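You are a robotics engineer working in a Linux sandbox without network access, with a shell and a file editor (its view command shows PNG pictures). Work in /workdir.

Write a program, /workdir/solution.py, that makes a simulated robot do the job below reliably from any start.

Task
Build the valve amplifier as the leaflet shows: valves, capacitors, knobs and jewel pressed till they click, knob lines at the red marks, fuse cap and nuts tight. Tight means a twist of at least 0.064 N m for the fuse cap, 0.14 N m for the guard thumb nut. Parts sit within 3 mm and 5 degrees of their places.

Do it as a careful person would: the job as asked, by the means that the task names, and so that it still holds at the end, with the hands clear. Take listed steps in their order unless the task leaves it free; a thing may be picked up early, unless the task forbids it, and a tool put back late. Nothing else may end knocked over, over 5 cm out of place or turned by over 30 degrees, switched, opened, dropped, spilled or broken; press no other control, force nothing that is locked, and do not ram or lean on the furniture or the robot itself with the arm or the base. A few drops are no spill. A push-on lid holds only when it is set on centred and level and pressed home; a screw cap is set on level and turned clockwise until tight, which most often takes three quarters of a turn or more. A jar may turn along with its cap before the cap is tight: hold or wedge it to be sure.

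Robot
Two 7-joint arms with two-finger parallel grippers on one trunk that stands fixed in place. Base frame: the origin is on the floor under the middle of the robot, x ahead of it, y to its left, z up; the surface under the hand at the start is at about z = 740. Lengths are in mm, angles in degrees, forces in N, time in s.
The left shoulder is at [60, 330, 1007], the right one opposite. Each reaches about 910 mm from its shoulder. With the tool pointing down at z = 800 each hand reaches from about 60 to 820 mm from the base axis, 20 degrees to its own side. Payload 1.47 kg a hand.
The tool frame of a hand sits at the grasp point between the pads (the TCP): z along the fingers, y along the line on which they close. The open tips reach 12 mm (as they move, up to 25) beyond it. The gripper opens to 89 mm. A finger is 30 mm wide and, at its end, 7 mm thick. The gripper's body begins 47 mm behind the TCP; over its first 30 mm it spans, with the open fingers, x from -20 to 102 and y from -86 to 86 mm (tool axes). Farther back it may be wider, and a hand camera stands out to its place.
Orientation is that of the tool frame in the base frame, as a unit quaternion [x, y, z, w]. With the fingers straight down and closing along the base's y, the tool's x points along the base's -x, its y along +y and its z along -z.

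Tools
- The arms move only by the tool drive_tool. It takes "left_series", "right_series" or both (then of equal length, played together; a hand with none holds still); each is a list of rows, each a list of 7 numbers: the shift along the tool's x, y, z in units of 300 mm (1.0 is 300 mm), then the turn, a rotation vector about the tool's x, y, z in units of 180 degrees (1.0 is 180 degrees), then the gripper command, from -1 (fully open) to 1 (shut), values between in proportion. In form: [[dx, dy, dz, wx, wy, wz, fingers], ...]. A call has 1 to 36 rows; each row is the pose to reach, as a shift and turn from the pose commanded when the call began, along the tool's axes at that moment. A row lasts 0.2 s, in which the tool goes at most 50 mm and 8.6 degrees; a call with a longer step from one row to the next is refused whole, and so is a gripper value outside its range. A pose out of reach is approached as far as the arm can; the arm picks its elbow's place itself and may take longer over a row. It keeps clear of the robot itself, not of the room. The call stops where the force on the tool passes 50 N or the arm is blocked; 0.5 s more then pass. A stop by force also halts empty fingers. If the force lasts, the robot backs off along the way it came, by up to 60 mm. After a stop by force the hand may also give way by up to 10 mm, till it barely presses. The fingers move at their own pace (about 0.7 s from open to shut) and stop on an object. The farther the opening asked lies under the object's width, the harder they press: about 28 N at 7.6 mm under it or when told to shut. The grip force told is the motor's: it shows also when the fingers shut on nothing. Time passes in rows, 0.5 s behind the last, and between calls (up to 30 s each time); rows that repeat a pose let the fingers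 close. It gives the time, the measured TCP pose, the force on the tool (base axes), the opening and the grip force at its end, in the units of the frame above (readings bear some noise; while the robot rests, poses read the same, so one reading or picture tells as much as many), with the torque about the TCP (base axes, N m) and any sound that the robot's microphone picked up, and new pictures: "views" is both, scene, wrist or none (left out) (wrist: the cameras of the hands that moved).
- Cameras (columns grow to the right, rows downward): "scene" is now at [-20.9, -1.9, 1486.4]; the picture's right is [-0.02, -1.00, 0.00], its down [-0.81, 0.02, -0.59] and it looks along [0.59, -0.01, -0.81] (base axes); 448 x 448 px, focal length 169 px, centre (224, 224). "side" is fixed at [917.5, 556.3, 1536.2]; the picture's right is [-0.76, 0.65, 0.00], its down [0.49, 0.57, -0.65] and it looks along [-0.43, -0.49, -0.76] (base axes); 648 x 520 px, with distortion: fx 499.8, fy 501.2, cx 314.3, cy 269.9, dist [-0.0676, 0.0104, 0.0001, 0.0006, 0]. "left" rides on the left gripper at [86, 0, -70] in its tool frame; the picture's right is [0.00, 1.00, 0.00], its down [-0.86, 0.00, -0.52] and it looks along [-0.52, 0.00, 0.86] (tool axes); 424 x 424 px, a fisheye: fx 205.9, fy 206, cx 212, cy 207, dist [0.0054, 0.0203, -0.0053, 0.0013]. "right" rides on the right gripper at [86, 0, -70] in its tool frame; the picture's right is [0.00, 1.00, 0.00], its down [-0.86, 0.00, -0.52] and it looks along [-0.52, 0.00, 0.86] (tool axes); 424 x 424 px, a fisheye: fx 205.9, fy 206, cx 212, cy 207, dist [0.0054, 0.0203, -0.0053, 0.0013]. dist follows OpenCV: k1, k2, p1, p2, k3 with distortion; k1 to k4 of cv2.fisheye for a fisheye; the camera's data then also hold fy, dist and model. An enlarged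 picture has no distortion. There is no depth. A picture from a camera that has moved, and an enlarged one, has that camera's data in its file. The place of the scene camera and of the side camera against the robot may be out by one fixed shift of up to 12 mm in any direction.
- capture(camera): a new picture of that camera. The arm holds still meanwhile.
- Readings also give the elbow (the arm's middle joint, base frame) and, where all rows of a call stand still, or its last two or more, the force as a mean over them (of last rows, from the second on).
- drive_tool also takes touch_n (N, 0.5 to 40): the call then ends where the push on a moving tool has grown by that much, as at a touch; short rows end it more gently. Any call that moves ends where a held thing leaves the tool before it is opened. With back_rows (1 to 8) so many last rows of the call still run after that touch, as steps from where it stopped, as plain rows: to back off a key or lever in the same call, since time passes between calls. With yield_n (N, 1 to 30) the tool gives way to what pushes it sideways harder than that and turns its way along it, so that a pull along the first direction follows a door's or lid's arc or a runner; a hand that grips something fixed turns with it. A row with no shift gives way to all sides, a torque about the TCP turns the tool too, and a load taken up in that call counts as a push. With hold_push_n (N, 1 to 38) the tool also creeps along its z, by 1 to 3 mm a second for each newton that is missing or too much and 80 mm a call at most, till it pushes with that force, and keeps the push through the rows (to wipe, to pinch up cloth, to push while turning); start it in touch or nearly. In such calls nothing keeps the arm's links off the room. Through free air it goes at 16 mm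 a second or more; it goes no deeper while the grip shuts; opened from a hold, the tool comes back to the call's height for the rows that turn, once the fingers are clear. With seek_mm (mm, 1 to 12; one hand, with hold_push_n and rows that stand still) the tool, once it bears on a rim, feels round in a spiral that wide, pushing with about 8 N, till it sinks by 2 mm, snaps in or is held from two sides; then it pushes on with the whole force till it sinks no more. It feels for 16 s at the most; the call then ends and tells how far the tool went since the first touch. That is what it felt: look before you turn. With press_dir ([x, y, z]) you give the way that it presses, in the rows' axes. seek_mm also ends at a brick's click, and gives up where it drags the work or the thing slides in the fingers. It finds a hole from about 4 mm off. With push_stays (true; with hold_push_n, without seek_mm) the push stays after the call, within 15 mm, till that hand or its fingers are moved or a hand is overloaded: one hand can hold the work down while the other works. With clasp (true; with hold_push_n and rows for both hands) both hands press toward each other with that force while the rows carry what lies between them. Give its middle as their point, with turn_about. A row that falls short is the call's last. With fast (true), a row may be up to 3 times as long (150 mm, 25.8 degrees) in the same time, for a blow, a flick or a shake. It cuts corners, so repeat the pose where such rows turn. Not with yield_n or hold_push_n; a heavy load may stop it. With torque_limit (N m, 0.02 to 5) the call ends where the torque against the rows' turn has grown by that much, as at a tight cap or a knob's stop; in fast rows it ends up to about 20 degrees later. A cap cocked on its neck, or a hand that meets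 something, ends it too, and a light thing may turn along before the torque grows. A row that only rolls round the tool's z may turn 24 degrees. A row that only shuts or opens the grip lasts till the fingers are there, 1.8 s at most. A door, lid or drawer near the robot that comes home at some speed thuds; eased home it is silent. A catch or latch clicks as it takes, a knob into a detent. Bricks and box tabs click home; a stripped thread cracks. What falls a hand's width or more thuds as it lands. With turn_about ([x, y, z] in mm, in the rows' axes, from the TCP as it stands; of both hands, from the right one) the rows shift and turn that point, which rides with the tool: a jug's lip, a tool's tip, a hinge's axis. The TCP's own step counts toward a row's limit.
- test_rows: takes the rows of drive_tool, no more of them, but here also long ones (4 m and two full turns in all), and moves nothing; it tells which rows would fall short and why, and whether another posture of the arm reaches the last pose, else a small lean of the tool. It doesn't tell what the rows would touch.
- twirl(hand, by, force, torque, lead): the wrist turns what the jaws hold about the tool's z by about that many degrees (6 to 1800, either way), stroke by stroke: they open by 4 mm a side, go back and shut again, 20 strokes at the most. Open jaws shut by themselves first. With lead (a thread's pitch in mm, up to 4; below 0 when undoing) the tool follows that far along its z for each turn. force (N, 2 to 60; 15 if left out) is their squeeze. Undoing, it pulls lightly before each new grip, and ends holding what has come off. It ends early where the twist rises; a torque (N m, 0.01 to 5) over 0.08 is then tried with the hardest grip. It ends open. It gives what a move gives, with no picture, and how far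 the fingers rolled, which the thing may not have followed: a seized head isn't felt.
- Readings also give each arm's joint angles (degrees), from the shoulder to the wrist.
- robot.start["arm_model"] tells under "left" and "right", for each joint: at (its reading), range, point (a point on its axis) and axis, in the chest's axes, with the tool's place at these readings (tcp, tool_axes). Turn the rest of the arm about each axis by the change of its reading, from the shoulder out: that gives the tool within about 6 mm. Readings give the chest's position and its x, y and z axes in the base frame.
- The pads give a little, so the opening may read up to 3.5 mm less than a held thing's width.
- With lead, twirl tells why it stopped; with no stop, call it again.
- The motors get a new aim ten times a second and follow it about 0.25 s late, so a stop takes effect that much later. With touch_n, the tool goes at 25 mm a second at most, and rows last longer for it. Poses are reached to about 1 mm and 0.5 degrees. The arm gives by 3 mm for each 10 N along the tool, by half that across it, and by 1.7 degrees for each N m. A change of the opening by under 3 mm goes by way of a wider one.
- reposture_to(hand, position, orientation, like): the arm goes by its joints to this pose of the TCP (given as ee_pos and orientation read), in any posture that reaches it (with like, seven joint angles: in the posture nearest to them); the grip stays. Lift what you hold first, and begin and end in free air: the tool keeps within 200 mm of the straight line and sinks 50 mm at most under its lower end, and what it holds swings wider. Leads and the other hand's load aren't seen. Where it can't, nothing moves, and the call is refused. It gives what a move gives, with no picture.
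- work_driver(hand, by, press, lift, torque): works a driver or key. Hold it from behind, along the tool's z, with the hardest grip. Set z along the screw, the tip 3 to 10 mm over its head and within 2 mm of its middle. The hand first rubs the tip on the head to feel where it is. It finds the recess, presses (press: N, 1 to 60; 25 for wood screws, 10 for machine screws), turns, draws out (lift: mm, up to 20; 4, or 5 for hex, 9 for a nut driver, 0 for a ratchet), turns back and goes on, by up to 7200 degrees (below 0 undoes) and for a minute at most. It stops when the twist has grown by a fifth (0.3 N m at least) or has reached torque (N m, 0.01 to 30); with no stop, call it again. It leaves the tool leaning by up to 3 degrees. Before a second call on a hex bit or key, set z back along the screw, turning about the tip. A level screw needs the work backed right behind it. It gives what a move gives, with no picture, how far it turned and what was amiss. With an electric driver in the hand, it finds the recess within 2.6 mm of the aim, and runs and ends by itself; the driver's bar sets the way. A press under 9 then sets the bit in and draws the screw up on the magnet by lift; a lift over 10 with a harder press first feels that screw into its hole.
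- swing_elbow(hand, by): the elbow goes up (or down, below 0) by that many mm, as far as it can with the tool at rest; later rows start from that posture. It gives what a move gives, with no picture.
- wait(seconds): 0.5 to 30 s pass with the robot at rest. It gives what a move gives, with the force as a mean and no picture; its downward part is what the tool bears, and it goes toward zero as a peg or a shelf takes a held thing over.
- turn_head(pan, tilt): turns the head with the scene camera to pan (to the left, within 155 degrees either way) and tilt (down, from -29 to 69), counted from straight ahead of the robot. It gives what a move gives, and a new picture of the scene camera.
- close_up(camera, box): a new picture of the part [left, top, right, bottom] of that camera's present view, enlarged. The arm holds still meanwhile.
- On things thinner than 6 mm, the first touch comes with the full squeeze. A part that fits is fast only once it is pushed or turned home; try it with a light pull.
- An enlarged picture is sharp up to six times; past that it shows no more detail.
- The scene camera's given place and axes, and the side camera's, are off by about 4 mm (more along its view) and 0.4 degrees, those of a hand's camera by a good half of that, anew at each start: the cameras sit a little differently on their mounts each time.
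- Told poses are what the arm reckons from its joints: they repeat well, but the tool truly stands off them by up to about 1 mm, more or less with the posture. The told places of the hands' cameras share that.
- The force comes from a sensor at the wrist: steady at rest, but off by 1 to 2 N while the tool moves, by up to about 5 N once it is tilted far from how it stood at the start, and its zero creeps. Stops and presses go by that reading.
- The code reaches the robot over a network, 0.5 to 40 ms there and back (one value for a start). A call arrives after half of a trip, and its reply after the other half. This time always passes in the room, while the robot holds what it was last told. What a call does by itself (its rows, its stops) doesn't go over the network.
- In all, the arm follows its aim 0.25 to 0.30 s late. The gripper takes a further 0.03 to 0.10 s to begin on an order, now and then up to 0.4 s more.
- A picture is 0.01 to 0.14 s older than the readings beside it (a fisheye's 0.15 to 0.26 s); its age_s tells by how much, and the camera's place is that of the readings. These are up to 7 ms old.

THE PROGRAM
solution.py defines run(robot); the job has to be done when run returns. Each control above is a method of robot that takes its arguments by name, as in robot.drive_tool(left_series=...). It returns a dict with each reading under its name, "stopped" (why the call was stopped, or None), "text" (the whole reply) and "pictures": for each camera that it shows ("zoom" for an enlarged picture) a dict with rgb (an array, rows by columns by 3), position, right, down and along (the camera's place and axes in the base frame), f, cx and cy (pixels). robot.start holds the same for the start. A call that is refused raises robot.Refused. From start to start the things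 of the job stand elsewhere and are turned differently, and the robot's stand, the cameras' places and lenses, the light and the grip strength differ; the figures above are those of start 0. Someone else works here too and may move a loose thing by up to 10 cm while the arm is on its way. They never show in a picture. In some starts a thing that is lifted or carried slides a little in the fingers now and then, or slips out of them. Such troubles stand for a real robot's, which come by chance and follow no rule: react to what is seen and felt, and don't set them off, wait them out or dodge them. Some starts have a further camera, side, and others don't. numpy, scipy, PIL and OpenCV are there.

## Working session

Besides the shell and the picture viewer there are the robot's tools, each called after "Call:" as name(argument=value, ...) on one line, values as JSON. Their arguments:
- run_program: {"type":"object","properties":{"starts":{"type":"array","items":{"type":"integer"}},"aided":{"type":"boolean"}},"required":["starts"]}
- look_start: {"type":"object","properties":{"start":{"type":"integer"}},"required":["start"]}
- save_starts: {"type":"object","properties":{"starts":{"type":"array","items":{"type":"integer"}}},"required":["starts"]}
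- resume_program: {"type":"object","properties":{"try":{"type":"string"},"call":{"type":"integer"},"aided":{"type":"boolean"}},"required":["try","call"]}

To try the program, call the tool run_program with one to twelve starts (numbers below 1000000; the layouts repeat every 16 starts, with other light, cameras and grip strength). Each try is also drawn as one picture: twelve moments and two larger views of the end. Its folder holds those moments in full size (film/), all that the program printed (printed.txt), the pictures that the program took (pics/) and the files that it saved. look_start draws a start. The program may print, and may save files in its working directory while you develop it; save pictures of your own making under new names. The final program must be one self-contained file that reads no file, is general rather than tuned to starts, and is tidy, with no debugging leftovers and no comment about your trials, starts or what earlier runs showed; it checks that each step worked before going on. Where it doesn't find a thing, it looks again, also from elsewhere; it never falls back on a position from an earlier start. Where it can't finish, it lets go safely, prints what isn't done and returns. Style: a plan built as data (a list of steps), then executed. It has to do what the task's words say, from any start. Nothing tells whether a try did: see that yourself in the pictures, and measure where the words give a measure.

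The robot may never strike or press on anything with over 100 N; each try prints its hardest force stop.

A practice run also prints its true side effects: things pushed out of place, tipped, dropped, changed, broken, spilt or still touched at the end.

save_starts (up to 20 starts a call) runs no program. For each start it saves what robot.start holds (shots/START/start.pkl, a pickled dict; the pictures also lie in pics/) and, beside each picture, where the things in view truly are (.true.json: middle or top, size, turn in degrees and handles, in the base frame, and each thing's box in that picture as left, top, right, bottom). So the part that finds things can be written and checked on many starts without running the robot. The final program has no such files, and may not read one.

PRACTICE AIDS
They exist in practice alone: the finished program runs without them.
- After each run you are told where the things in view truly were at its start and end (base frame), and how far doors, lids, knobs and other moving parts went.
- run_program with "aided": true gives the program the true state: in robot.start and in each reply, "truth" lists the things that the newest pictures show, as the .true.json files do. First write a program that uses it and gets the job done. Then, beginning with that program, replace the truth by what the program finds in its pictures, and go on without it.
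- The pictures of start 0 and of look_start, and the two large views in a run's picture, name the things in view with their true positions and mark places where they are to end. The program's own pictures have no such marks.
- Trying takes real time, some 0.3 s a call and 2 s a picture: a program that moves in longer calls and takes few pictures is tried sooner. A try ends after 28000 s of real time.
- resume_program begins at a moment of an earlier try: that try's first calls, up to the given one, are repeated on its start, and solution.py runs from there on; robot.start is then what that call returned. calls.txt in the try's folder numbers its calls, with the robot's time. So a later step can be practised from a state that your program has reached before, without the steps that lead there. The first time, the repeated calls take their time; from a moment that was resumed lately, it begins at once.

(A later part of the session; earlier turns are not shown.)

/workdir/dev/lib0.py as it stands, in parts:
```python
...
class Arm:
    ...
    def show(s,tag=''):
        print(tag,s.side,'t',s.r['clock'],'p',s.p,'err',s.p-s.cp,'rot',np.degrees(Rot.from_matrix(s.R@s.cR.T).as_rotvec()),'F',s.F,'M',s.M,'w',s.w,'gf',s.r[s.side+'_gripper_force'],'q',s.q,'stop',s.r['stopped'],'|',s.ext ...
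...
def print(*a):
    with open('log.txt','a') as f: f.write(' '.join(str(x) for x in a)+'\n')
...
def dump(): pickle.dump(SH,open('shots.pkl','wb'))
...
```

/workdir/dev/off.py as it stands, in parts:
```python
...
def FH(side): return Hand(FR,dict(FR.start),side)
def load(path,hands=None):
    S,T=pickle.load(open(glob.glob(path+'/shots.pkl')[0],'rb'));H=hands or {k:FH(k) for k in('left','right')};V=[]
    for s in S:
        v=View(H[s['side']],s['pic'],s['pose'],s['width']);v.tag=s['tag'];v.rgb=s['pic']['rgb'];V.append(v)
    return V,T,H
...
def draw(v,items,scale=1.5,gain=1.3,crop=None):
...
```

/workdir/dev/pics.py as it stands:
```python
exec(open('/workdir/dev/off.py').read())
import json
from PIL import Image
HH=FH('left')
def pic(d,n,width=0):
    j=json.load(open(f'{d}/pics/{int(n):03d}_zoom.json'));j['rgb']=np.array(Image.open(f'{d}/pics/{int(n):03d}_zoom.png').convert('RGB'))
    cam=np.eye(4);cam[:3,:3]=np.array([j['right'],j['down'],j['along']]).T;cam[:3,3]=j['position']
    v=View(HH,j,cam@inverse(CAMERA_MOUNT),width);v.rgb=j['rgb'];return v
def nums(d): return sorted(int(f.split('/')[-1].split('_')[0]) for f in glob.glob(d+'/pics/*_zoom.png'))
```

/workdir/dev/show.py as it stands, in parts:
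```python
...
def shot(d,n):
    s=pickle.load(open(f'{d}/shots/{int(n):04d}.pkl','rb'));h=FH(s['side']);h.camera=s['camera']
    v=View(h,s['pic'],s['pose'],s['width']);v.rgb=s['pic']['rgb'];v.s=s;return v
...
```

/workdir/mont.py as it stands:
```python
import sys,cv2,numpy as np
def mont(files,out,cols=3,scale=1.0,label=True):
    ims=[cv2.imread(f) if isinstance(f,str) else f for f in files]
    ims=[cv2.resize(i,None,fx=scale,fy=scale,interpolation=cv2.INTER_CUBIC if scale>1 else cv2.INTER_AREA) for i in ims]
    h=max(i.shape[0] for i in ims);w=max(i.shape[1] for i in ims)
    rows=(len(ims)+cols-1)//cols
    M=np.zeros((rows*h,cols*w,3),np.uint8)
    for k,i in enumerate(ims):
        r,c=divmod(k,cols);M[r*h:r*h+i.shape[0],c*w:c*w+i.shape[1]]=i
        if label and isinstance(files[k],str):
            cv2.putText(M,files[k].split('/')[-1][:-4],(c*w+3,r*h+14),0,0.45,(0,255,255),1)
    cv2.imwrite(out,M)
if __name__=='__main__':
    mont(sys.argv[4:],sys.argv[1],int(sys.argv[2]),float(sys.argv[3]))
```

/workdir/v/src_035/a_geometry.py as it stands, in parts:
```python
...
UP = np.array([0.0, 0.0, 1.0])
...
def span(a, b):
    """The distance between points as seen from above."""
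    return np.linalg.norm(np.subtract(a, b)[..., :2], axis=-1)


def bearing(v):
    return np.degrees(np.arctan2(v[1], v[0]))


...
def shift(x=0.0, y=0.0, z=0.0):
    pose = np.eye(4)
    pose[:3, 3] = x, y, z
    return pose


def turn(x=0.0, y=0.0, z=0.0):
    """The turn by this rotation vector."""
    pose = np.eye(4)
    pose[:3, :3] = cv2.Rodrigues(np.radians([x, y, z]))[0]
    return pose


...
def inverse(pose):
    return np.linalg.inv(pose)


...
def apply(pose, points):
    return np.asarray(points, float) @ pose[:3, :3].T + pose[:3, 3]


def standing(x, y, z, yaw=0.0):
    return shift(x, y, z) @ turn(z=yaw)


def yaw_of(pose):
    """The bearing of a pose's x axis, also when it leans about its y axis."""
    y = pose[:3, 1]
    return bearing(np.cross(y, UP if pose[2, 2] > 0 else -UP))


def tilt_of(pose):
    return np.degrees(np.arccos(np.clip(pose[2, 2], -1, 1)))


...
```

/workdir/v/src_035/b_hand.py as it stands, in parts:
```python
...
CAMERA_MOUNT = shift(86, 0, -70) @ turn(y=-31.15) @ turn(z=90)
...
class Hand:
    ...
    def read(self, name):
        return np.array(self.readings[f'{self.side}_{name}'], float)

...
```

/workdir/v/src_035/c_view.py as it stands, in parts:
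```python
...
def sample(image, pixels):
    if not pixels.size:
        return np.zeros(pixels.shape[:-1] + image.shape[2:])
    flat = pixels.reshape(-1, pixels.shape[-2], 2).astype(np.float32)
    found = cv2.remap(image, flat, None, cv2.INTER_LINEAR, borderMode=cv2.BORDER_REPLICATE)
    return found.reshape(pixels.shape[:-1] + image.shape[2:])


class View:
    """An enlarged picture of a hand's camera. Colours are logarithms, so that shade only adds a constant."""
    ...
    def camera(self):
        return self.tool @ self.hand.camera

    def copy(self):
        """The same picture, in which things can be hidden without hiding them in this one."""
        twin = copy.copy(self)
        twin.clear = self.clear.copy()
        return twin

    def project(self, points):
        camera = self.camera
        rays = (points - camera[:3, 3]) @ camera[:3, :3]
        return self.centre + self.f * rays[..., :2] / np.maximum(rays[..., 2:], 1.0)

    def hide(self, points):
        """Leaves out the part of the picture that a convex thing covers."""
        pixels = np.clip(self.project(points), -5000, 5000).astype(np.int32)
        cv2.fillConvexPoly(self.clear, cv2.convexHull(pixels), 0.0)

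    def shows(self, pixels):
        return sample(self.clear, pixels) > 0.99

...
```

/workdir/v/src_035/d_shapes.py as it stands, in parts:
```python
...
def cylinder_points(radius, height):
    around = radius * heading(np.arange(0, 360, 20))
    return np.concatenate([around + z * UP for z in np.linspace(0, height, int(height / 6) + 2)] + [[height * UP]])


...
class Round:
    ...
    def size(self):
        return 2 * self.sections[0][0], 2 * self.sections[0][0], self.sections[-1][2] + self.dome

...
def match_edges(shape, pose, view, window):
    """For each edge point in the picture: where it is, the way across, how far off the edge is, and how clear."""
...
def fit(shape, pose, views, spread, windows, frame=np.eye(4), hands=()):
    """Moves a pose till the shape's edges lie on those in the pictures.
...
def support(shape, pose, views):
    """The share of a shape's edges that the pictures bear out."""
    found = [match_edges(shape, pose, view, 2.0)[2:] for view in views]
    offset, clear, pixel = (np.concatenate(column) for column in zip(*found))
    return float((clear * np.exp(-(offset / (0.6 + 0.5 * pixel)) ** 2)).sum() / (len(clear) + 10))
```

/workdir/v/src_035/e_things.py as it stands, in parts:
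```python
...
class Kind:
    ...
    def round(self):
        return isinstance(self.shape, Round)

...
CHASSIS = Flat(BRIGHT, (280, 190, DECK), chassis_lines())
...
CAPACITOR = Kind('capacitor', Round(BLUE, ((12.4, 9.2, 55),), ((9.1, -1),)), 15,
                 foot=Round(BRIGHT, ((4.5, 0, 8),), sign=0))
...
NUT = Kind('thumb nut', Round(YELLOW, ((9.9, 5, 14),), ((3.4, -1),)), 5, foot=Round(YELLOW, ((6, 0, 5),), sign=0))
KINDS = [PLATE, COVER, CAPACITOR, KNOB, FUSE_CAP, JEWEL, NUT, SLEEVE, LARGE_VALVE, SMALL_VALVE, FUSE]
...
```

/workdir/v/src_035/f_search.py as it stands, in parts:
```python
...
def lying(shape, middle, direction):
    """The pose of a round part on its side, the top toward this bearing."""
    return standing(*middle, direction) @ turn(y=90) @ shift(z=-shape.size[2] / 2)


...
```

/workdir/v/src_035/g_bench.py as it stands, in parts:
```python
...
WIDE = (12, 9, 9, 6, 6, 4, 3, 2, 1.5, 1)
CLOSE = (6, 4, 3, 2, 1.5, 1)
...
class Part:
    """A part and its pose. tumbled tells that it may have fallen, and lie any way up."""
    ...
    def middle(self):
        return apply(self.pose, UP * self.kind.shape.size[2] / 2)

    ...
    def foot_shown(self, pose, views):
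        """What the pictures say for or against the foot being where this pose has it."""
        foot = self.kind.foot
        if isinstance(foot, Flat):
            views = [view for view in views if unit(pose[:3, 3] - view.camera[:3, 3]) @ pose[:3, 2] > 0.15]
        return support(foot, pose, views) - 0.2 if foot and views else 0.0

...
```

View /workdir/v/a.png

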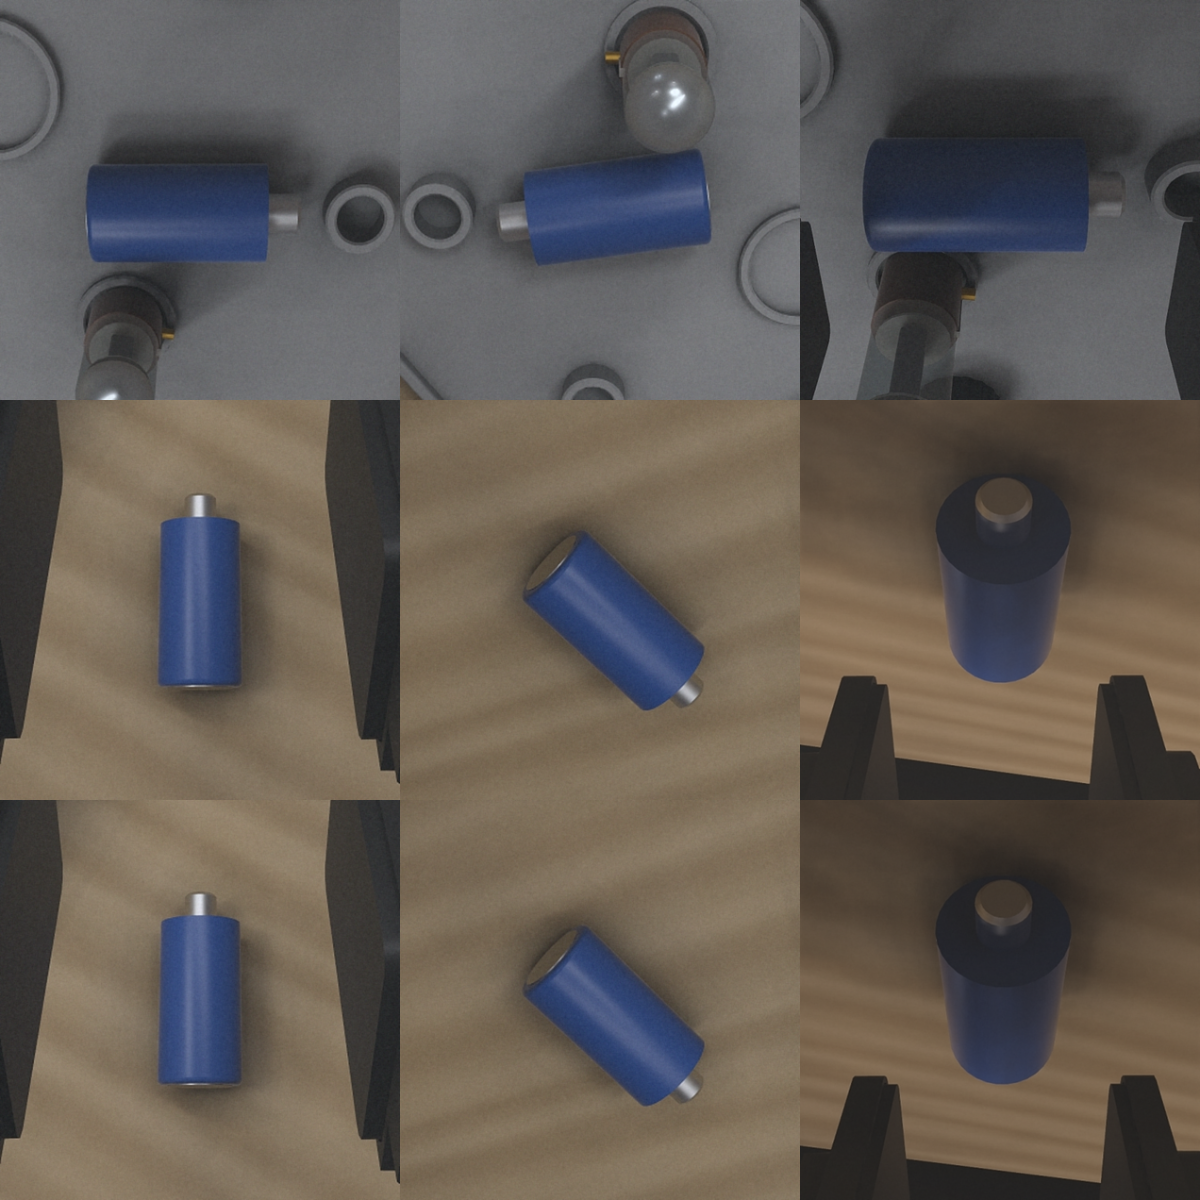

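```bash
cd /workdir && cat > dev/t33.py <<'E'
exec(open('/workdir/dev/pics.py').read())
d='runs/035_start61'
V=[pic(d,n,35) for n in (178,181,188)]
shape=CAPACITOR.shape
for k in (2,3):
  for dirn in range(0,360,30):
    p=Part(CAPACITOR,lying(shape,np.array([450,-147,752.4]),dirn))
    pose=fit(shape,p.pose,V[:k],(5,5,0.15,0,0,8),WIDE)
    s=support(shape,pose,V[:k])
    if s>0.3: print(k,dirn,round(bearing(pose[:3,2])),round(s,2),[round(support(shape,pose,[v]),2) for v in V],'foot',round(p.foot_shown(pose,V[:k]),2),[round(support(CAPACITOR.foot,pose,[v]),2) for v in V],pose[:3,3])
    if s>0.3 and k==2: last=pose
    if s>0.3 and k==3: 
        globals().setdefault('IM',{})[round(bearing(pose[:3,2])/30)]=np.hstack([cv2.resize(draw(v,[(shape,pose),(CAPACITOR.foot,pose)]),(450,450)) for v in V])
cv2.imwrite('v/a.png',np.vstack(list(IM.values())))
E
OMP_NUM_THREADS=1 python3 dev/t33.py
```

```text
2 0 25 0.37 [0.38, 0.3, 0.05] foot 0.0 [0.29, 0.07, 0.0] [ 419.1  -160.63  752.42]
2 30 25 0.37 [0.38, 0.3, 0.05] foot 0.0 [0.28, 0.08, 0.0] [ 419.05 -160.69  752.42]
2 180 -155 0.31 [0.41, 0.17, 0.07] foot -0.07 [0.08, 0.16, 0.08] [ 476.62 -134.01  752.42]
2 210 -155 0.31 [0.4, 0.18, 0.07] foot -0.06 [0.09, 0.15, 0.07] [ 476.46 -133.93  752.42]Traceback (most recent call last):
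  File "/workdir/dev/t33.py", line 14, in <module>
    cv2.imwrite('v/a.png',np.vstack(list(IM.values())))
                                         ^^
NameError: name 'IM' is not defined
```

View /workdir/v/a.png

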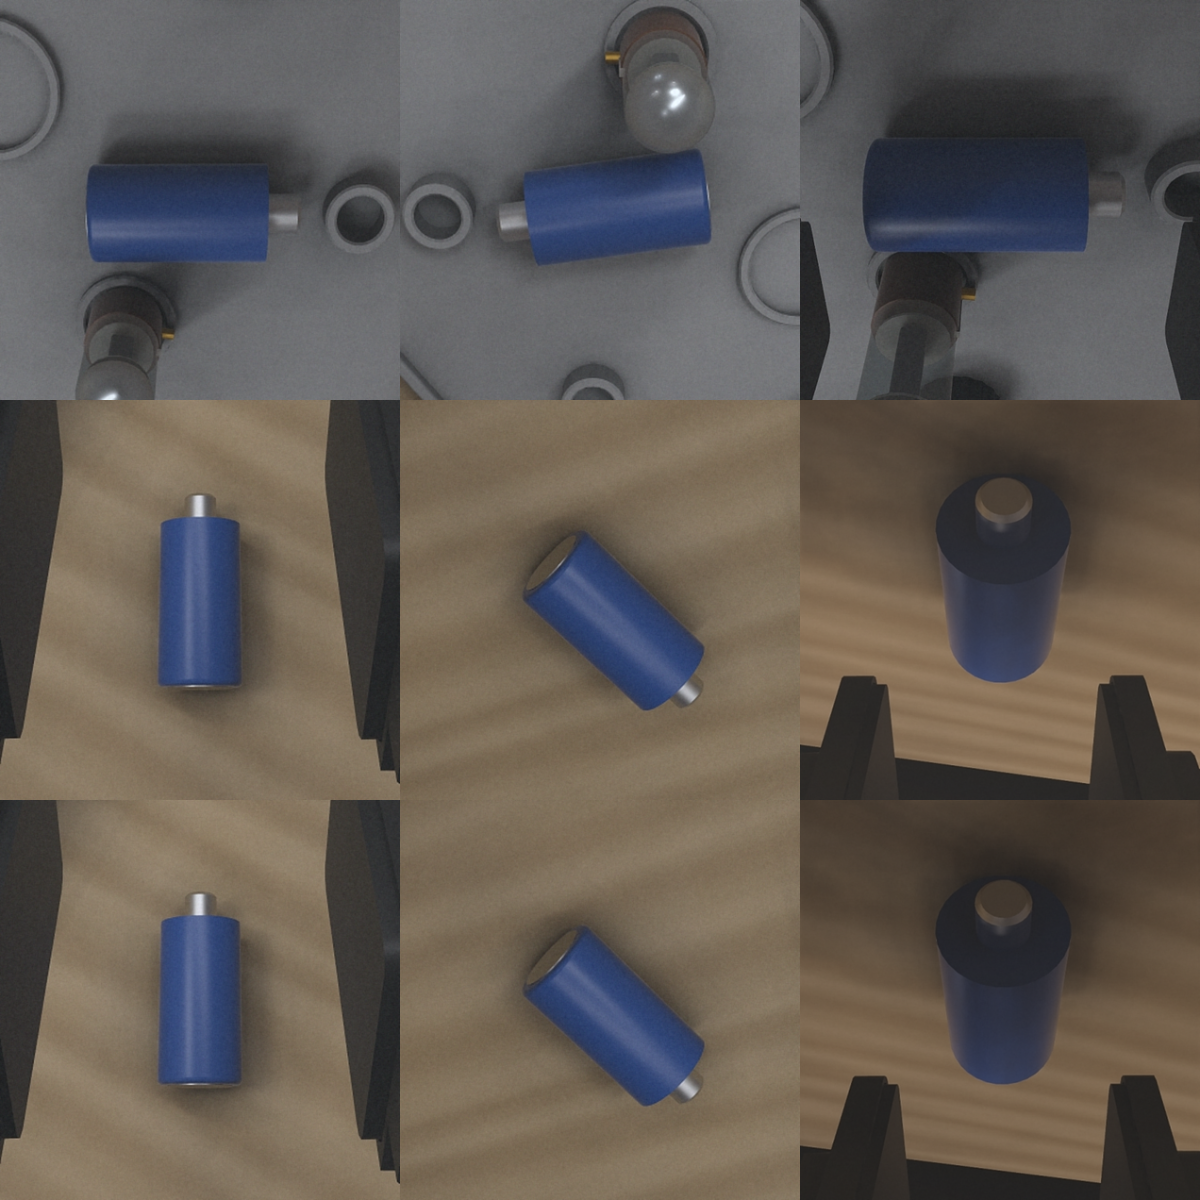

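```bash
cd /workdir && cat > dev/t33.py <<'E'
exec(open('/workdir/dev/pics.py').read())
d='runs/035_start61'
C=[pic(d,n,0) for n in (110,111,114,115,119,120,123,124)]
ch=fit(CHASSIS,standing(627,82,740,-94),C,(9,9,0,0,0,3),WIDE,hands=[HH]);print(support(CHASSIS,ch,C),(inverse(CAMERA_MOUNT)@HH.camera)[:3,3])
V=[pic(d,n,35) for n in (178,181,188)]
for v in V: print(v.tool[:3,3],round(180-tilt_of(v.tool)),round(yaw_of(v.tool)),v.tool[:3,2])
shape=CAPACITOR.shape;IM={}
for k in (1,2,3):
  for dirn in (25,205):
    p=Part(CAPACITOR,lying(shape,np.array([450,-147,752.4]),dirn))
    pose=fit(shape,p.pose,V[:k],(5,5,0.15,0,0,8),WIDE)
    s=support(shape,pose,V[:k])
    print(k,dirn,round(bearing(pose[:3,2])),round(s,2),[round(support(shape,pose,[v]),2) for v in V],'foot',round(p.foot_shown(pose,V[:k]),2),[round(support(CAPACITOR.foot,pose,[v]),2) for v in V],pose[:3,3])
    if k==3: IM[dirn]=np.hstack([cv2.resize(draw(v,[(shape,pose),(CAPACITOR.foot,pose)]),(450,450)) for v in V])
cv2.imwrite('v/a.png',np.vstack(list(IM.values())))
E
OMP_NUM_THREADS=1 python3 dev/t33.py
```

```text
0.8881435096012004 [ 1.59  0.4  -3.73]
[ 426.65 -157.73  965.76] 60 25 [ 0.79  0.36 -0.5 ]
[ 415.97 -141.8   965.2 ] 0 160 [ 0.   -0.01 -1.  ]
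[ 465.43 -139.66  812.3 ] 30 25 [-0.45 -0.21 -0.87]
1 25 25 0.67 [0.67, 0.58, 0.08] foot 0.06 [0.26, 0.07, 0.0] [ 416.67 -162.76  752.38]
1 205 -155 0.6 [0.6, 0.42, 0.07] foot 0.0 [0.2, 0.37, 0.19] [ 474.28 -135.83  752.39]
2 25 25 0.69 [0.64, 0.62, 0.08] foot -0.01 [0.28, 0.07, 0.01] [ 416.69 -162.5   752.37]
2 205 -155 0.61 [0.58, 0.56, 0.07] foot 0.05 [0.1, 0.35, 0.17] [ 474.52 -135.5   752.38]
3 25 25 0.45 [0.65, 0.59, 0.08] foot -0.06 [0.29, 0.07, 0.0] [ 416.76 -162.7   752.37]
3 205 -155 0.47 [0.59, 0.53, 0.07] foot 0.05 [0.12, 0.35, 0.17] [ 474.53 -135.57  752.39]
```

View /workdir/v/a.png

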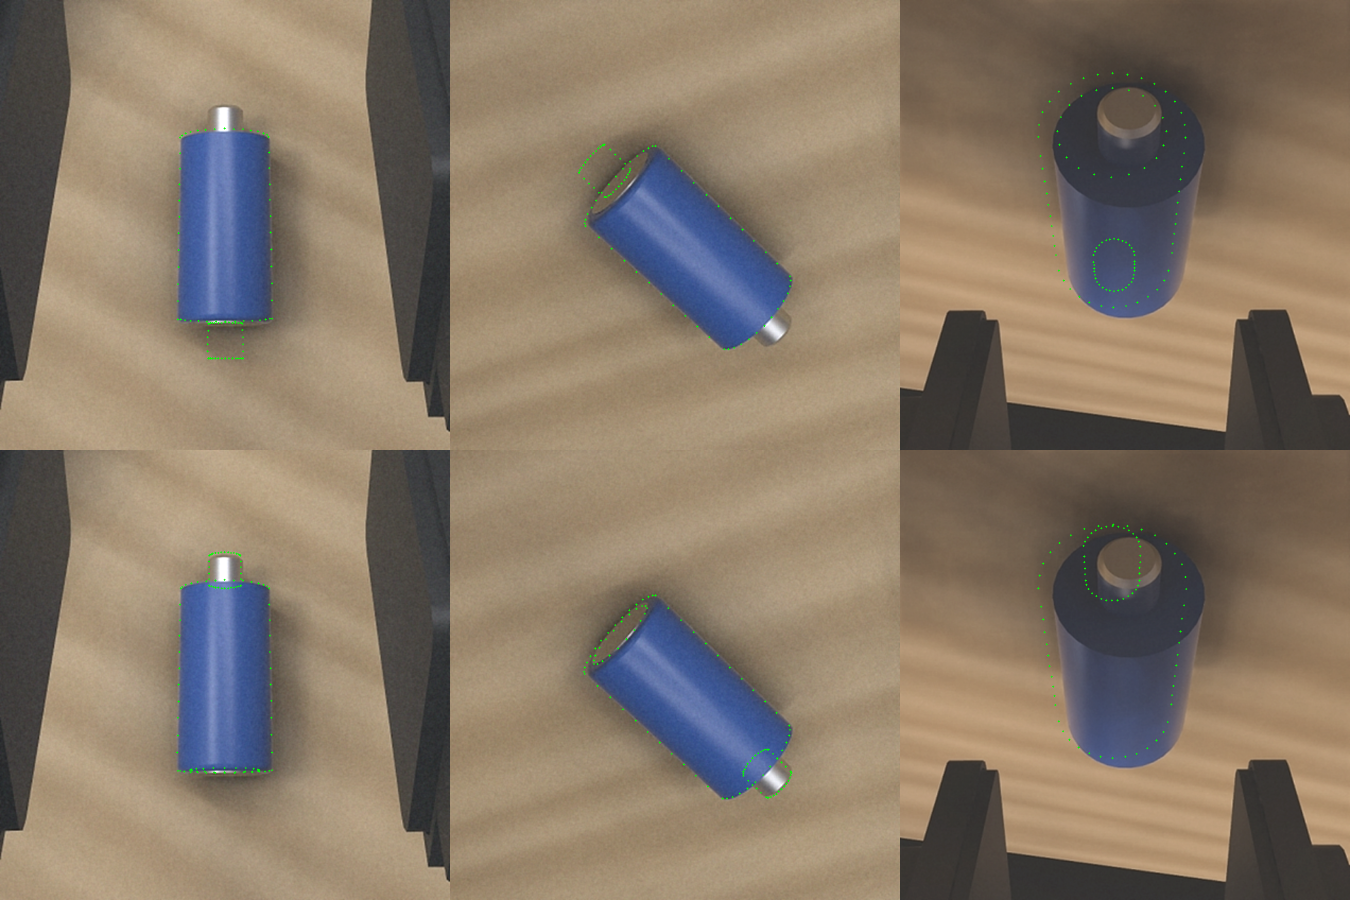

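```bash
cd /workdir && cat dev/t26.py; cat dev/show.py | head -30; cat dev/debug.py; ls runs; du -sh runs
```

```text
exec(open('/workdir/dev/show.py').read().split("\nif __name__")[0])
d=sys.argv[1]
F=sorted(glob.glob(d+'/shots/*.part'))
for i in range(0,len(F),3):
    k,pose,name=pickle.load(open(F[i],'rb'));V=[shot(d,f[-9:-5]) for f in F[i:i+3]]
    p=Part(KINDS[k],pose);p=Part(KINDS[k],shift(*p.middle[:2]+(2,-2),740));LOG.clear();t=time.time()
    p.find_attitude(V,740);print(KINDS[k].name,name,'->',round(tilt_of(p.pose)),round(bearing(p.pose[:3,2])),'was',round(tilt_of(pose)),round(bearing(pose[:3,2])),LOG[0],round(time.time()-t,1))
import sys,pickle,cv2,numpy as np
sys.path.insert(0,'/workdir')
exec(open('/workdir/dev/off.py').read())
def shot(d,n):
    s=pickle.load(open(f'{d}/shots/{int(n):04d}.pkl','rb'));h=FH(s['side']);h.camera=s['camera']
    v=View(h,s['pic'],s['pose'],s['width']);v.rgb=s['pic']['rgb'];v.s=s;return v
if __name__=='__main__':
    d=sys.argv[1];ims=[];plain='-p' in sys.argv
    for n in [a for a in sys.argv[2:] if a!='-p']:
        v=shot(d,n);s=v.s
        items=[] if plain else [(KINDS[k].shape,p) for k,p,se in s['parts'] if not (s['load'] and False)]+([(CHASSIS,s['chassis'])] if s['chassis'] is not None else [])
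        if s['load'] and not plain: items.append((KINDS[s['load'][0]].shape,s['pose']@s['load'][1]))
        im=draw(v,items,scale=1.0);im=cv2.resize(im,(500,500));cv2.putText(im,n,(5,20),0,.7,(255,255,0),2);ims.append(im)
    c=min(len(ims),3);ims+=[0*ims[0]]*(-len(ims)%c)
    cv2.imwrite('v/show.png',np.vstack([np.hstack(ims[i:i+c]) for i in range(0,len(ims),c)]))
import time, pickle, os, traceback
np.set_printoptions(precision=2, suppress=True, linewidth=250, legacy='1.25')
_N=[0];SH=[];T0=time.time()
def log(*a):
    with open('log.txt','a') as f: f.write(' '.join(str(x) for x in a)+'\n')
def log_call(h,control,args,r):
    _N[0]+=1;rows=args.get(h.side+'_series')
    o={k:v for k,v in args.items() if not k.endswith('series') and k not in('hand','position','orientation','like')}
    extra=[l for l in r['text'].splitlines() if l.startswith('heard')]
    log(f'   #{_N[0]} {r["clock"]} {h.side[0]} {control[:5]} {len(rows) if rows else ""} {o or ""} p{h.pose[:3,3]} F{h.force} M{h.read("moment")} w{h.width} q={h.read("joint angles")[[2,4,5,6]].round().astype(int)}',(r['stopped'] or '')[:95],*extra)
def log_picture(h,r,pose):
    _N[0]+=1
    s=dict(pic=r['pictures']['zoom'],pose=pose,side=h.side,width=h.width,tag=_N[0],camera=h.camera.copy(),truth=r.get('truth'),load=(KINDS.index(h.load.kind),h.grip.copy()) if h.load else None,
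           chassis=B[0].bench.chassis.copy() if B[0].bench else None,parts=[(KINDS.index(p.kind),p.pose.copy(),p.seated) for p in B[0].bench.parts] if B[0].bench else [])
    os.makedirs('shots',exist_ok=True);pickle.dump(s,open(f'shots/{_N[0]:04d}.pkl','wb'));log(f'   #{_N[0]} picture')
def log_after(b,hand,part,step):
    hand.drive([np.eye(4)]);v=hand.picture(part.middle,max(part.kind.shape.size)/2+25)
    o=f'after support {support(part.kind.shape,part.pose,[v]):.2f}'
    for t in pickle.load(open(f'shots/{_N[0]:04d}.pkl','rb'))['truth'] or []:
        if t['name'].endswith(part.kind.name) and span(t['centre'],part.middle)<15: o+=f' TRUTH {apply(inverse(b.bench.chassis),t["centre"])} foot {t["foot_top_z"][0]-TABLE} tilt {t["tilt"]} yaw {wrap(t["yaw"]-yaw_of(b.bench.chassis)):.0f}'
    log(o)
def save_state(b,k):
    pickle.dump(dict(k=k,n=_N[0],cams=[h.camera for h in b.hands],open=[h.opening for h in b.hands],bench={**b.bench.__dict__,'parts':[(KINDS.index(p.kind),p.pose,p.seated) for p in b.bench.parts],'misses':[]},tray=b.tray_home),open(f'state{k}.pkl','wb'))
    log('STATE',k,'call',_N[0],'wall',round(time.time()-T0))
def load_state(b,path):
    s=pickle.load(open(path,'rb'));_N[0]=s['n']
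    for h,c,o in zip(b.hands,s['cams'],s['open']): h.camera,h.opening=c,o
    b.bench=Bench(None);b.bench.stale=False;b.bench.__dict__.update(s['bench']);b.bench.parts=[Part(KINDS[k],p,se) for k,p,se in s['bench']['parts']]
    b.tray_home=s['tray'] if s['tray'] is not None and s['tray'].any() else None;return s['k']
B=[None]
def log_load(b,hand):
    part=Part(hand.load.kind,hand.held)
    for t in pickle.load(open(f'shots/{_N[0]:04d}.pkl','rb'))['truth'] or []:
        if t['name'].endswith(part.kind.name) and np.linalg.norm(t['centre']-part.middle)<30: log('   INHAND err',(np.array(t['centre'])-part.middle)@hand.pose[:3,:3],'tilt',t['tilt'],round(tilt_of(part.pose),1),'yaw',round(wrap(t['yaw']+(90 if part.kind is KNOB else -90)-yaw_of(part.pose)),1) if part.kind.mark else '')
002_start0
003_start0
004_start0
005_start0
006_start0
007_start0
008_start3
009_start17
009_start20
010_start27
011_start16
011_start17
011_start18
011_start19
011_start20
011_start21
011_start22
011_start23
012_start24
012_start25
012_start26
012_start27
012_start28
012_start29
012_start30
012_start31
013_start16
013_start28
014_start0
015_start0
016_start27
017_start27
018_start17
018_start20
018_start27
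018_start28
019_start0
020_start32
020_start33
020_start34
020_start35
020_start36
020_start37
021_start38
021_start39
021_start40
021_start41
021_start42
021_start43
021_start44
021_start45
022_start42
023_start42
024_start42
025_start42
026_start46
026_start47
026_start48
026_start49
026_start50
026_start51
027_start42
028_start52
028_start53
028_start54
028_start55
028_start56
028_start57
028_start58
028_start62
029_start42
030_start40
031_start43
032_start41
033_start40
034_start32
034_start35
034_start38
034_start41
034_start44
034_start45
035_start59
035_start60
035_start61
035_start63
035_start64
035_start65
035_start66
035_start67
8.0G	runs
```

```bash
cd /workdir && cat > dev/t34.py <<'E'
# collect close-ups of lying capacitors / nuts
exec(open('/workdir/dev/off.py').read())
out=[]
for f in sorted(glob.glob('runs/0[1-3]*/shots/*.pkl')):
    try: s=pickle.load(open(f,'rb'))
    except Exception: continue
    if s.get('load') or not s.get('parts'): continue
    h=FH(s['side']);h.camera=s['camera'];cam=None
    for k,p,se in s['parts']:
        if KINDS[k] in (CAPACITOR,NUT) and 30<tilt_of(p)<150:
            v=View(h,s['pic'],s['pose'],s['width']);part=Part(KINDS[k],p);u=v.project(part.middle[None])[0]
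            dist=np.linalg.norm(v.camera[:3,3]-part.middle);field=dist/v.f*s['pic']['rgb'].shape[0]
            if abs(u-v.centre).max()<90 and field<230:
                t=[t for t in (s['truth'] or []) if t['name'].endswith(KINDS[k].name) and span(t['centre'],part.middle)<15]
                out.append((f,k,p));print(f,KINDS[k].name,part.middle,round(bearing(p[:3,2])),round(field),t and {a:t[0][a] for a in t[0] if a in('yaw','tilt','up','axis')})
pickle.dump(out,open('v/lying.pkl','wb'))
E
time OMP_NUM_THREADS=1 python3 dev/t34.py
```

```text
runs/018_start27/shots/0292.pkl capacitor [ 482.85 -159.93  752.42] -153 88 {'yaw': -63.0, 'tilt': 90}
runs/018_start28/shots/0163.pkl capacitor [ 448.58 -154.2   752.51] 175 87 {'yaw': 85.0, 'tilt': 90}
runs/018_start28/shots/0213.pkl capacitor [ 888.41 -336.67  752.41] -15 109 {'yaw': 76.0, 'tilt': 90}
runs/018_start28/shots/0220.pkl capacitor [ 888.19 -336.18  752.37] -15 88 {'yaw': 76.0, 'tilt': 90}
runs/018_start28/shots/0246.pkl capacitor [ 449.86 -151.54  752.35] 145 87 {'yaw': -125.0, 'tilt': 90}
runs/021_start39/shots/0164.pkl capacitor [ 842.71 -402.1   752.41] 7 112 {'yaw': 95.0, 'tilt': 90}
runs/021_start39/shots/0171.pkl capacitor [ 842.95 -401.52  752.39] 5 88 {'yaw': 95.0, 'tilt': 90}
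runs/021_start39/shots/0193.pkl capacitor [ 477.91 -222.24  752.3 ] 164 87 {'yaw': -106.0, 'tilt': 90}
runs/021_start44/shots/0134.pkl capacitor [ 688.99 -372.34  758.47] -9 89 {'yaw': -99.0, 'tilt': 90}
runs/021_start44/shots/0171.pkl capacitor [ 451.39 -145.4   752.33] -155 87 {'yaw': 115.0, 'tilt': 90}
runs/021_start44/shots/0223.pkl capacitor [ 887.21 -335.63  752.41] -14 112 {'yaw': 76.0, 'tilt': 90}
runs/021_start44/shots/0230.pkl capacitor [ 887.34 -335.34  752.42] -15 88 {'yaw': 76.0, 'tilt': 90}
runs/021_start44/shots/0254.pkl capacitor [ 451.05 -147.05  752.38] 145 88 {'yaw': -125.0, 'tilt': 90}
runs/021_start45/shots/0139.pkl capacitor [ 663.26 -283.89  758.43] 57 89 {'yaw': -33.0, 'tilt': 90}
runs/021_start45/shots/0161.pkl capacitor [ 449.79 -145.26  752.39] -155 88 {'yaw': 115.0, 'tilt': 90}
runs/034_start44/shots/0134.pkl capacitor [ 689.26 -372.35  758.39] -9 89 {'yaw': -99.0, 'tilt': 90}
runs/034_start44/shots/0172.pkl capacitor [ 449.42 -146.59  752.47] -155 87 {'yaw': 116.0, 'tilt': 90}
runs/034_start44/shots/0224.pkl capacitor [ 887.13 -335.79  752.41] -14 113 {'yaw': 76.0, 'tilt': 90}
runs/034_start44/shots/0231.pkl capacitor [ 887.41 -335.17  752.37] -15 88 {'yaw': 76.0, 'tilt': 90}
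runs/034_start44/shots/0354.pkl capacitor [ 466.36 -157.13  752.53] 146 88 {'yaw': -124.0, 'tilt': 90}
runs/034_start45/shots/0139.pkl capacitor [ 663.25 -284.1   758.43] 57 89 {'yaw': -33.0, 'tilt': 90}
runs/034_start45/shots/0162.pkl capacitor [ 449.87 -145.49  752.5 ] -155 87 {'yaw': 114.0, 'tilt': 90}
real	0m10.719s
user	0m1.357s
sys	0m2.025s
```

```bash
cd /workdir && sed -i 's/abs(u-v.centre).max()<90 and field<230/abs(u-np.array(s["pic"]["rgb"].shape[1::-1])\/2).max()<130 and field<200/' dev/t34.py && time OMP_NUM_THREADS=1 python3 dev/t34.py | awk '{print $1,$2}' | tr '\n' ' ' | sed 's/runs\///g;s/shots\///g;s/.pkl//g;s/capacitor//g'; ls runs/0[1-3]*/shots/*.pkl | wc -l;  ls -d runs/0*/shots
```

```text
018_start27/0283  018_start27/0288  018_start27/0292  018_start28/0128  018_start28/0131  018_start28/0135  018_start28/0152  018_start28/0157  018_start28/0163  018_start28/0213  018_start28/0216  018_start28/0220  018_start28/0239  018_start28/0242  018_start28/0246  021_start39/0164  021_start39/0167  021_start39/0171  021_start39/0186  021_start39/0189  021_start39/0193  021_start44/0128  021_start44/0131  021_start44/0134  021_start44/0164  021_start44/0167  021_start44/0171  021_start44/0223  021_start44/0226  021_start44/0230  021_start44/0247  021_start44/0250  021_start44/0254  021_start45/0132  021_start45/0135  021_start45/0139  021_start45/0154  021_start45/0157  021_start45/0161  034_start44/0128  034_start44/0131  034_start44/0134  034_start44/0165  034_start44/0168  034_start44/0172  034_start44/0224  034_start44/0227  034_start44/0231  034_start44/0344  034_start44/0347  034_start44/0350  034_start44/0354  034_start44/2833 thumb 034_start44/2836 thumb 034_start44/2839 thumb 034_start45/0132  034_start45/0135  034_start45/0139  034_start45/0155  034_start45/0158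  034_start45/0162  8096
runs/014_start0/shots
runs/015_start0/shots
runs/016_start27/shots
runs/017_start27/shots
runs/018_start17/shots
runs/018_start20/shots
runs/018_start27/shots
runs/018_start28/shots
runs/020_start32/shots
runs/020_start33/shots
runs/020_start34/shots
runs/020_start35/shots
runs/020_start36/shots
runs/020_start37/shots
runs/021_start38/shots
runs/021_start39/shots
runs/021_start40/shots
runs/021_start41/shots
runs/021_start42/shots
runs/021_start43/shots
runs/021_start44/shots
runs/021_start45/shots
runs/023_start42/shots
runs/024_start42/shots
runs/025_start42/shots
runs/027_start42/shots
runs/029_start42/shots
runs/030_start40/shots
runs/031_start43/shots
runs/032_start41/shots
runs/033_start40/shots
runs/034_start32/shots
runs/034_start35/shots
runs/034_start38/shots
runs/034_start41/shots
runs/034_start44/shots
runs/034_start45/shots
real	0m2.265s
user	0m1.057s
sys	0m0.588s
```

```bash
cd /workdir && cat > dev/t35.py <<'E'
exec(open('/workdir/dev/show.py').read().split("\nif __name__")[0])
L=pickle.load(open('v/lying.pkl','rb'))
G=[]
for f,k,p in L:
    d,n=f.split('/shots/');n=int(n[:4])
    if G and G[-1][0]==d and n-G[-1][1][-1]<=6: G[-1][1].append(n);G[-1][3]=p
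    else: G.append([d,[n],k,p])
def energy(kind,pose,v):
    sh=kind.shape;r,lo,hi=sh.sections[0];fr,_,fh=kind.foot.sections[0]
    v=v.copy();v.hide(apply(pose,cylinder_points(r+1,hi-lo+2)+(lo-1)*UP))
    P=np.concatenate([cylinder_points(q,fh-1)+z*UP for q in (fr/2,fr+1) for z in (-1,0,1)])
    U=v.project(apply(pose,P));ok=v.shows(U)
    return (sample(v.colours,U[ok]).std(0).mean() if ok.sum()>8 else 0),ok.mean()
def clear(kind,pose,v):
    sh=kind.shape;r,lo,hi=sh.sections[0]
    v=v.copy();v.hide(apply(pose,cylinder_points(r+2,hi-lo+4)+(lo-2)*UP))
    c=match_edges(kind.foot,pose,v,2.0)[3]
    return c.sum()/(len(c)+10)
for d,ns,k,p in G:
    V=[shot(d,n) for n in ns];kind=KINDS[k];sh=kind.shape
    P=[fit(sh,q,V,(5,5,.15,0,0,8),CLOSE) for q in (p,p@shift(z=sh.sections[0][1]+sh.size[2])@turn(y=180))]
    print(d[5:],ns[0],kind.name[:3],'| sup',*[f'{support(sh,q,V[:2]):.2f}' for q in P],'| foot',*[f'{support(kind.foot,q,V[:2]):.2f}' for q in P],'| en',*['/'.join(f'{energy(kind,q,v)[0]:.2f}' for v in V) for q in P],'| cl',*['/'.join(f'{clear(kind,q,v):.2f}' for v in V) for q in P])
E
OMP_NUM_THREADS=1 python3 dev/t35.py
```

```text
018_start27 283 cap | sup 0.58 0.50 | foot 0.18 0.18 | en 0.09/0.29/0.29 0.01/0.19/0.22 | cl 0.63/0.66/0.63 0.00/0.27/0.26
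018_start28 128 cap | sup 0.58 0.57 | foot 0.26 0.04 | en 0.28/0.27/0.00 0.17/0.07/0.14 | cl 0.59/0.54/0.00 0.15/0.14/0.41
018_start28 152 cap | sup 0.65 0.66 | foot 0.26 0.13 | en 0.07/0.20/0.25 0.16/0.23/0.21 | cl 0.00/0.60/0.63 0.58/0.44/0.07
018_start28 213 cap | sup 0.78 0.66 | foot 0.34 0.16 | en 0.26/0.11/0.20 0.22/0.01/0.18 | cl 0.48/0.52/0.45 0.25/0.00/0.04
018_start28 239 cap | sup 0.59 0.62 | foot 0.29 0.12 | en 0.27/0.29/0.25 0.09/0.09/0.19 | cl 0.56/0.63/0.59 0.13/0.11/0.21
021_start39 164 cap | sup 0.61 0.55 | foot 0.28 0.20 | en 0.32/0.14/0.24 0.21/0.01/0.27 | cl 0.63/0.44/0.47 0.07/0.00/0.05
021_start39 186 cap | sup 0.72 0.64 | foot 0.33 0.15 | en 0.08/0.27/0.00 0.10/0.03/0.00 | cl 0.09/0.63/0.00 0.49/0.05/0.00
021_start44 128 cap | sup 0.50 0.52 | foot 0.30 0.25 | en 0.29/0.32/0.16 0.08/0.12/0.06 | cl 0.58/0.59/0.65 0.22/0.20/0.15
021_start44 164 cap | sup 0.53 0.55 | foot 0.34 0.25 | en 0.28/0.28/0.26 0.11/0.12/0.18 | cl 0.48/0.63/0.59 0.23/0.46/0.27
021_start44 223 cap | sup 0.67 0.57 | foot 0.31 0.30 | en 0.26/0.07/0.19 0.21/0.02/0.15 | cl 0.59/0.17/0.36 0.28/0.00/0.12
021_start44 247 cap | sup 0.50 0.53 | foot 0.36 0.16 | en 0.28/0.23/0.23 0.08/0.07/0.17 | cl 0.54/0.60/0.63 0.10/0.12/0.19
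021_start45 132 cap | sup 0.81 0.81 | foot 0.38 0.30 | en 0.25/0.25/0.14 0.03/0.05/0.04 | cl 0.60/0.52/0.56 0.03/0.06/0.06
021_start45 154 cap | sup 0.49 0.42 | foot 0.31 0.15 | en 0.32/0.24/0.30 0.12/0.15/0.17 | cl 0.68/0.63/0.63 0.25/0.46/0.17
034_start44 128 cap | sup 0.55 0.58 | foot 0.19 0.21 | en 0.28/0.31/0.20 0.08/0.11/0.06 | cl 0.52/0.64/0.62 0.21/0.19/0.12
034_start44 165 cap | sup 0.47 0.47 | foot 0.35 0.22 | en 0.29/0.27/0.25 0.13/0.13/0.20 | cl 0.48/0.63/0.63 0.19/0.47/0.32
034_start44 224 cap | sup 0.68 0.59 | foot 0.37 0.32 | en 0.25/0.08/0.17 0.21/0.02/0.14 | cl 0.56/0.09/0.49 0.30/0.00/0.16
034_start44 344 cap | sup 0.57 0.59 | foot 0.26 0.13 | en 0.28/0.21/0.26/0.25 0.10/0.10/0.11/0.20 | cl 0.42/0.60/0.41/0.59 0.08/0.17/0.14/0.14
034_start44 2833 thu | sup 0.51 0.47 | foot 0.15 0.15 | en 0.00/0.02/0.02 0.00/0.17/0.10 | cl 0.00/0.29/0.00 0.00/0.00/0.00
034_start45 132 cap | sup 0.79 0.79 | foot 0.35 0.23 | en 0.25/0.24/0.12 0.03/0.04/0.04 | cl 0.58/0.50/0.54 0.06/0.06/0.07
034_start45 155 cap | sup 0.38 0.37 | foot 0.20 0.17 | en 0.31/0.27/0.31 0.13/0.13/0.17 | cl 0.64/0.63/0.63 0.21/0.25/0.17
```

```bash
cd /workdir && cat >> dev/t35.py <<'E'
ims=[]
for d,ns,k,p in G:
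    if (d[5:],ns[0]) in (('018_start28',152),('021_start39',186),('021_start44',164),('021_start44',223)):
        V=[shot(d,n) for n in ns];kind=KINDS[k];sh=kind.shape
        P=[fit(sh,q,V,(5,5,.15,0,0,8),CLOSE) for q in (p,p@shift(z=sh.sections[0][1]+sh.size[2])@turn(y=180))]
        ims.append(np.hstack([cv2.resize(draw(v,[(kind.foot,q) for q in P]),(330,330)) for v in V]))
cv2.imwrite('v/a.png',np.vstack(ims))
E
OMP_NUM_THREADS=1 python3 dev/t35.py >/dev/null
```

```text
(no output)
```

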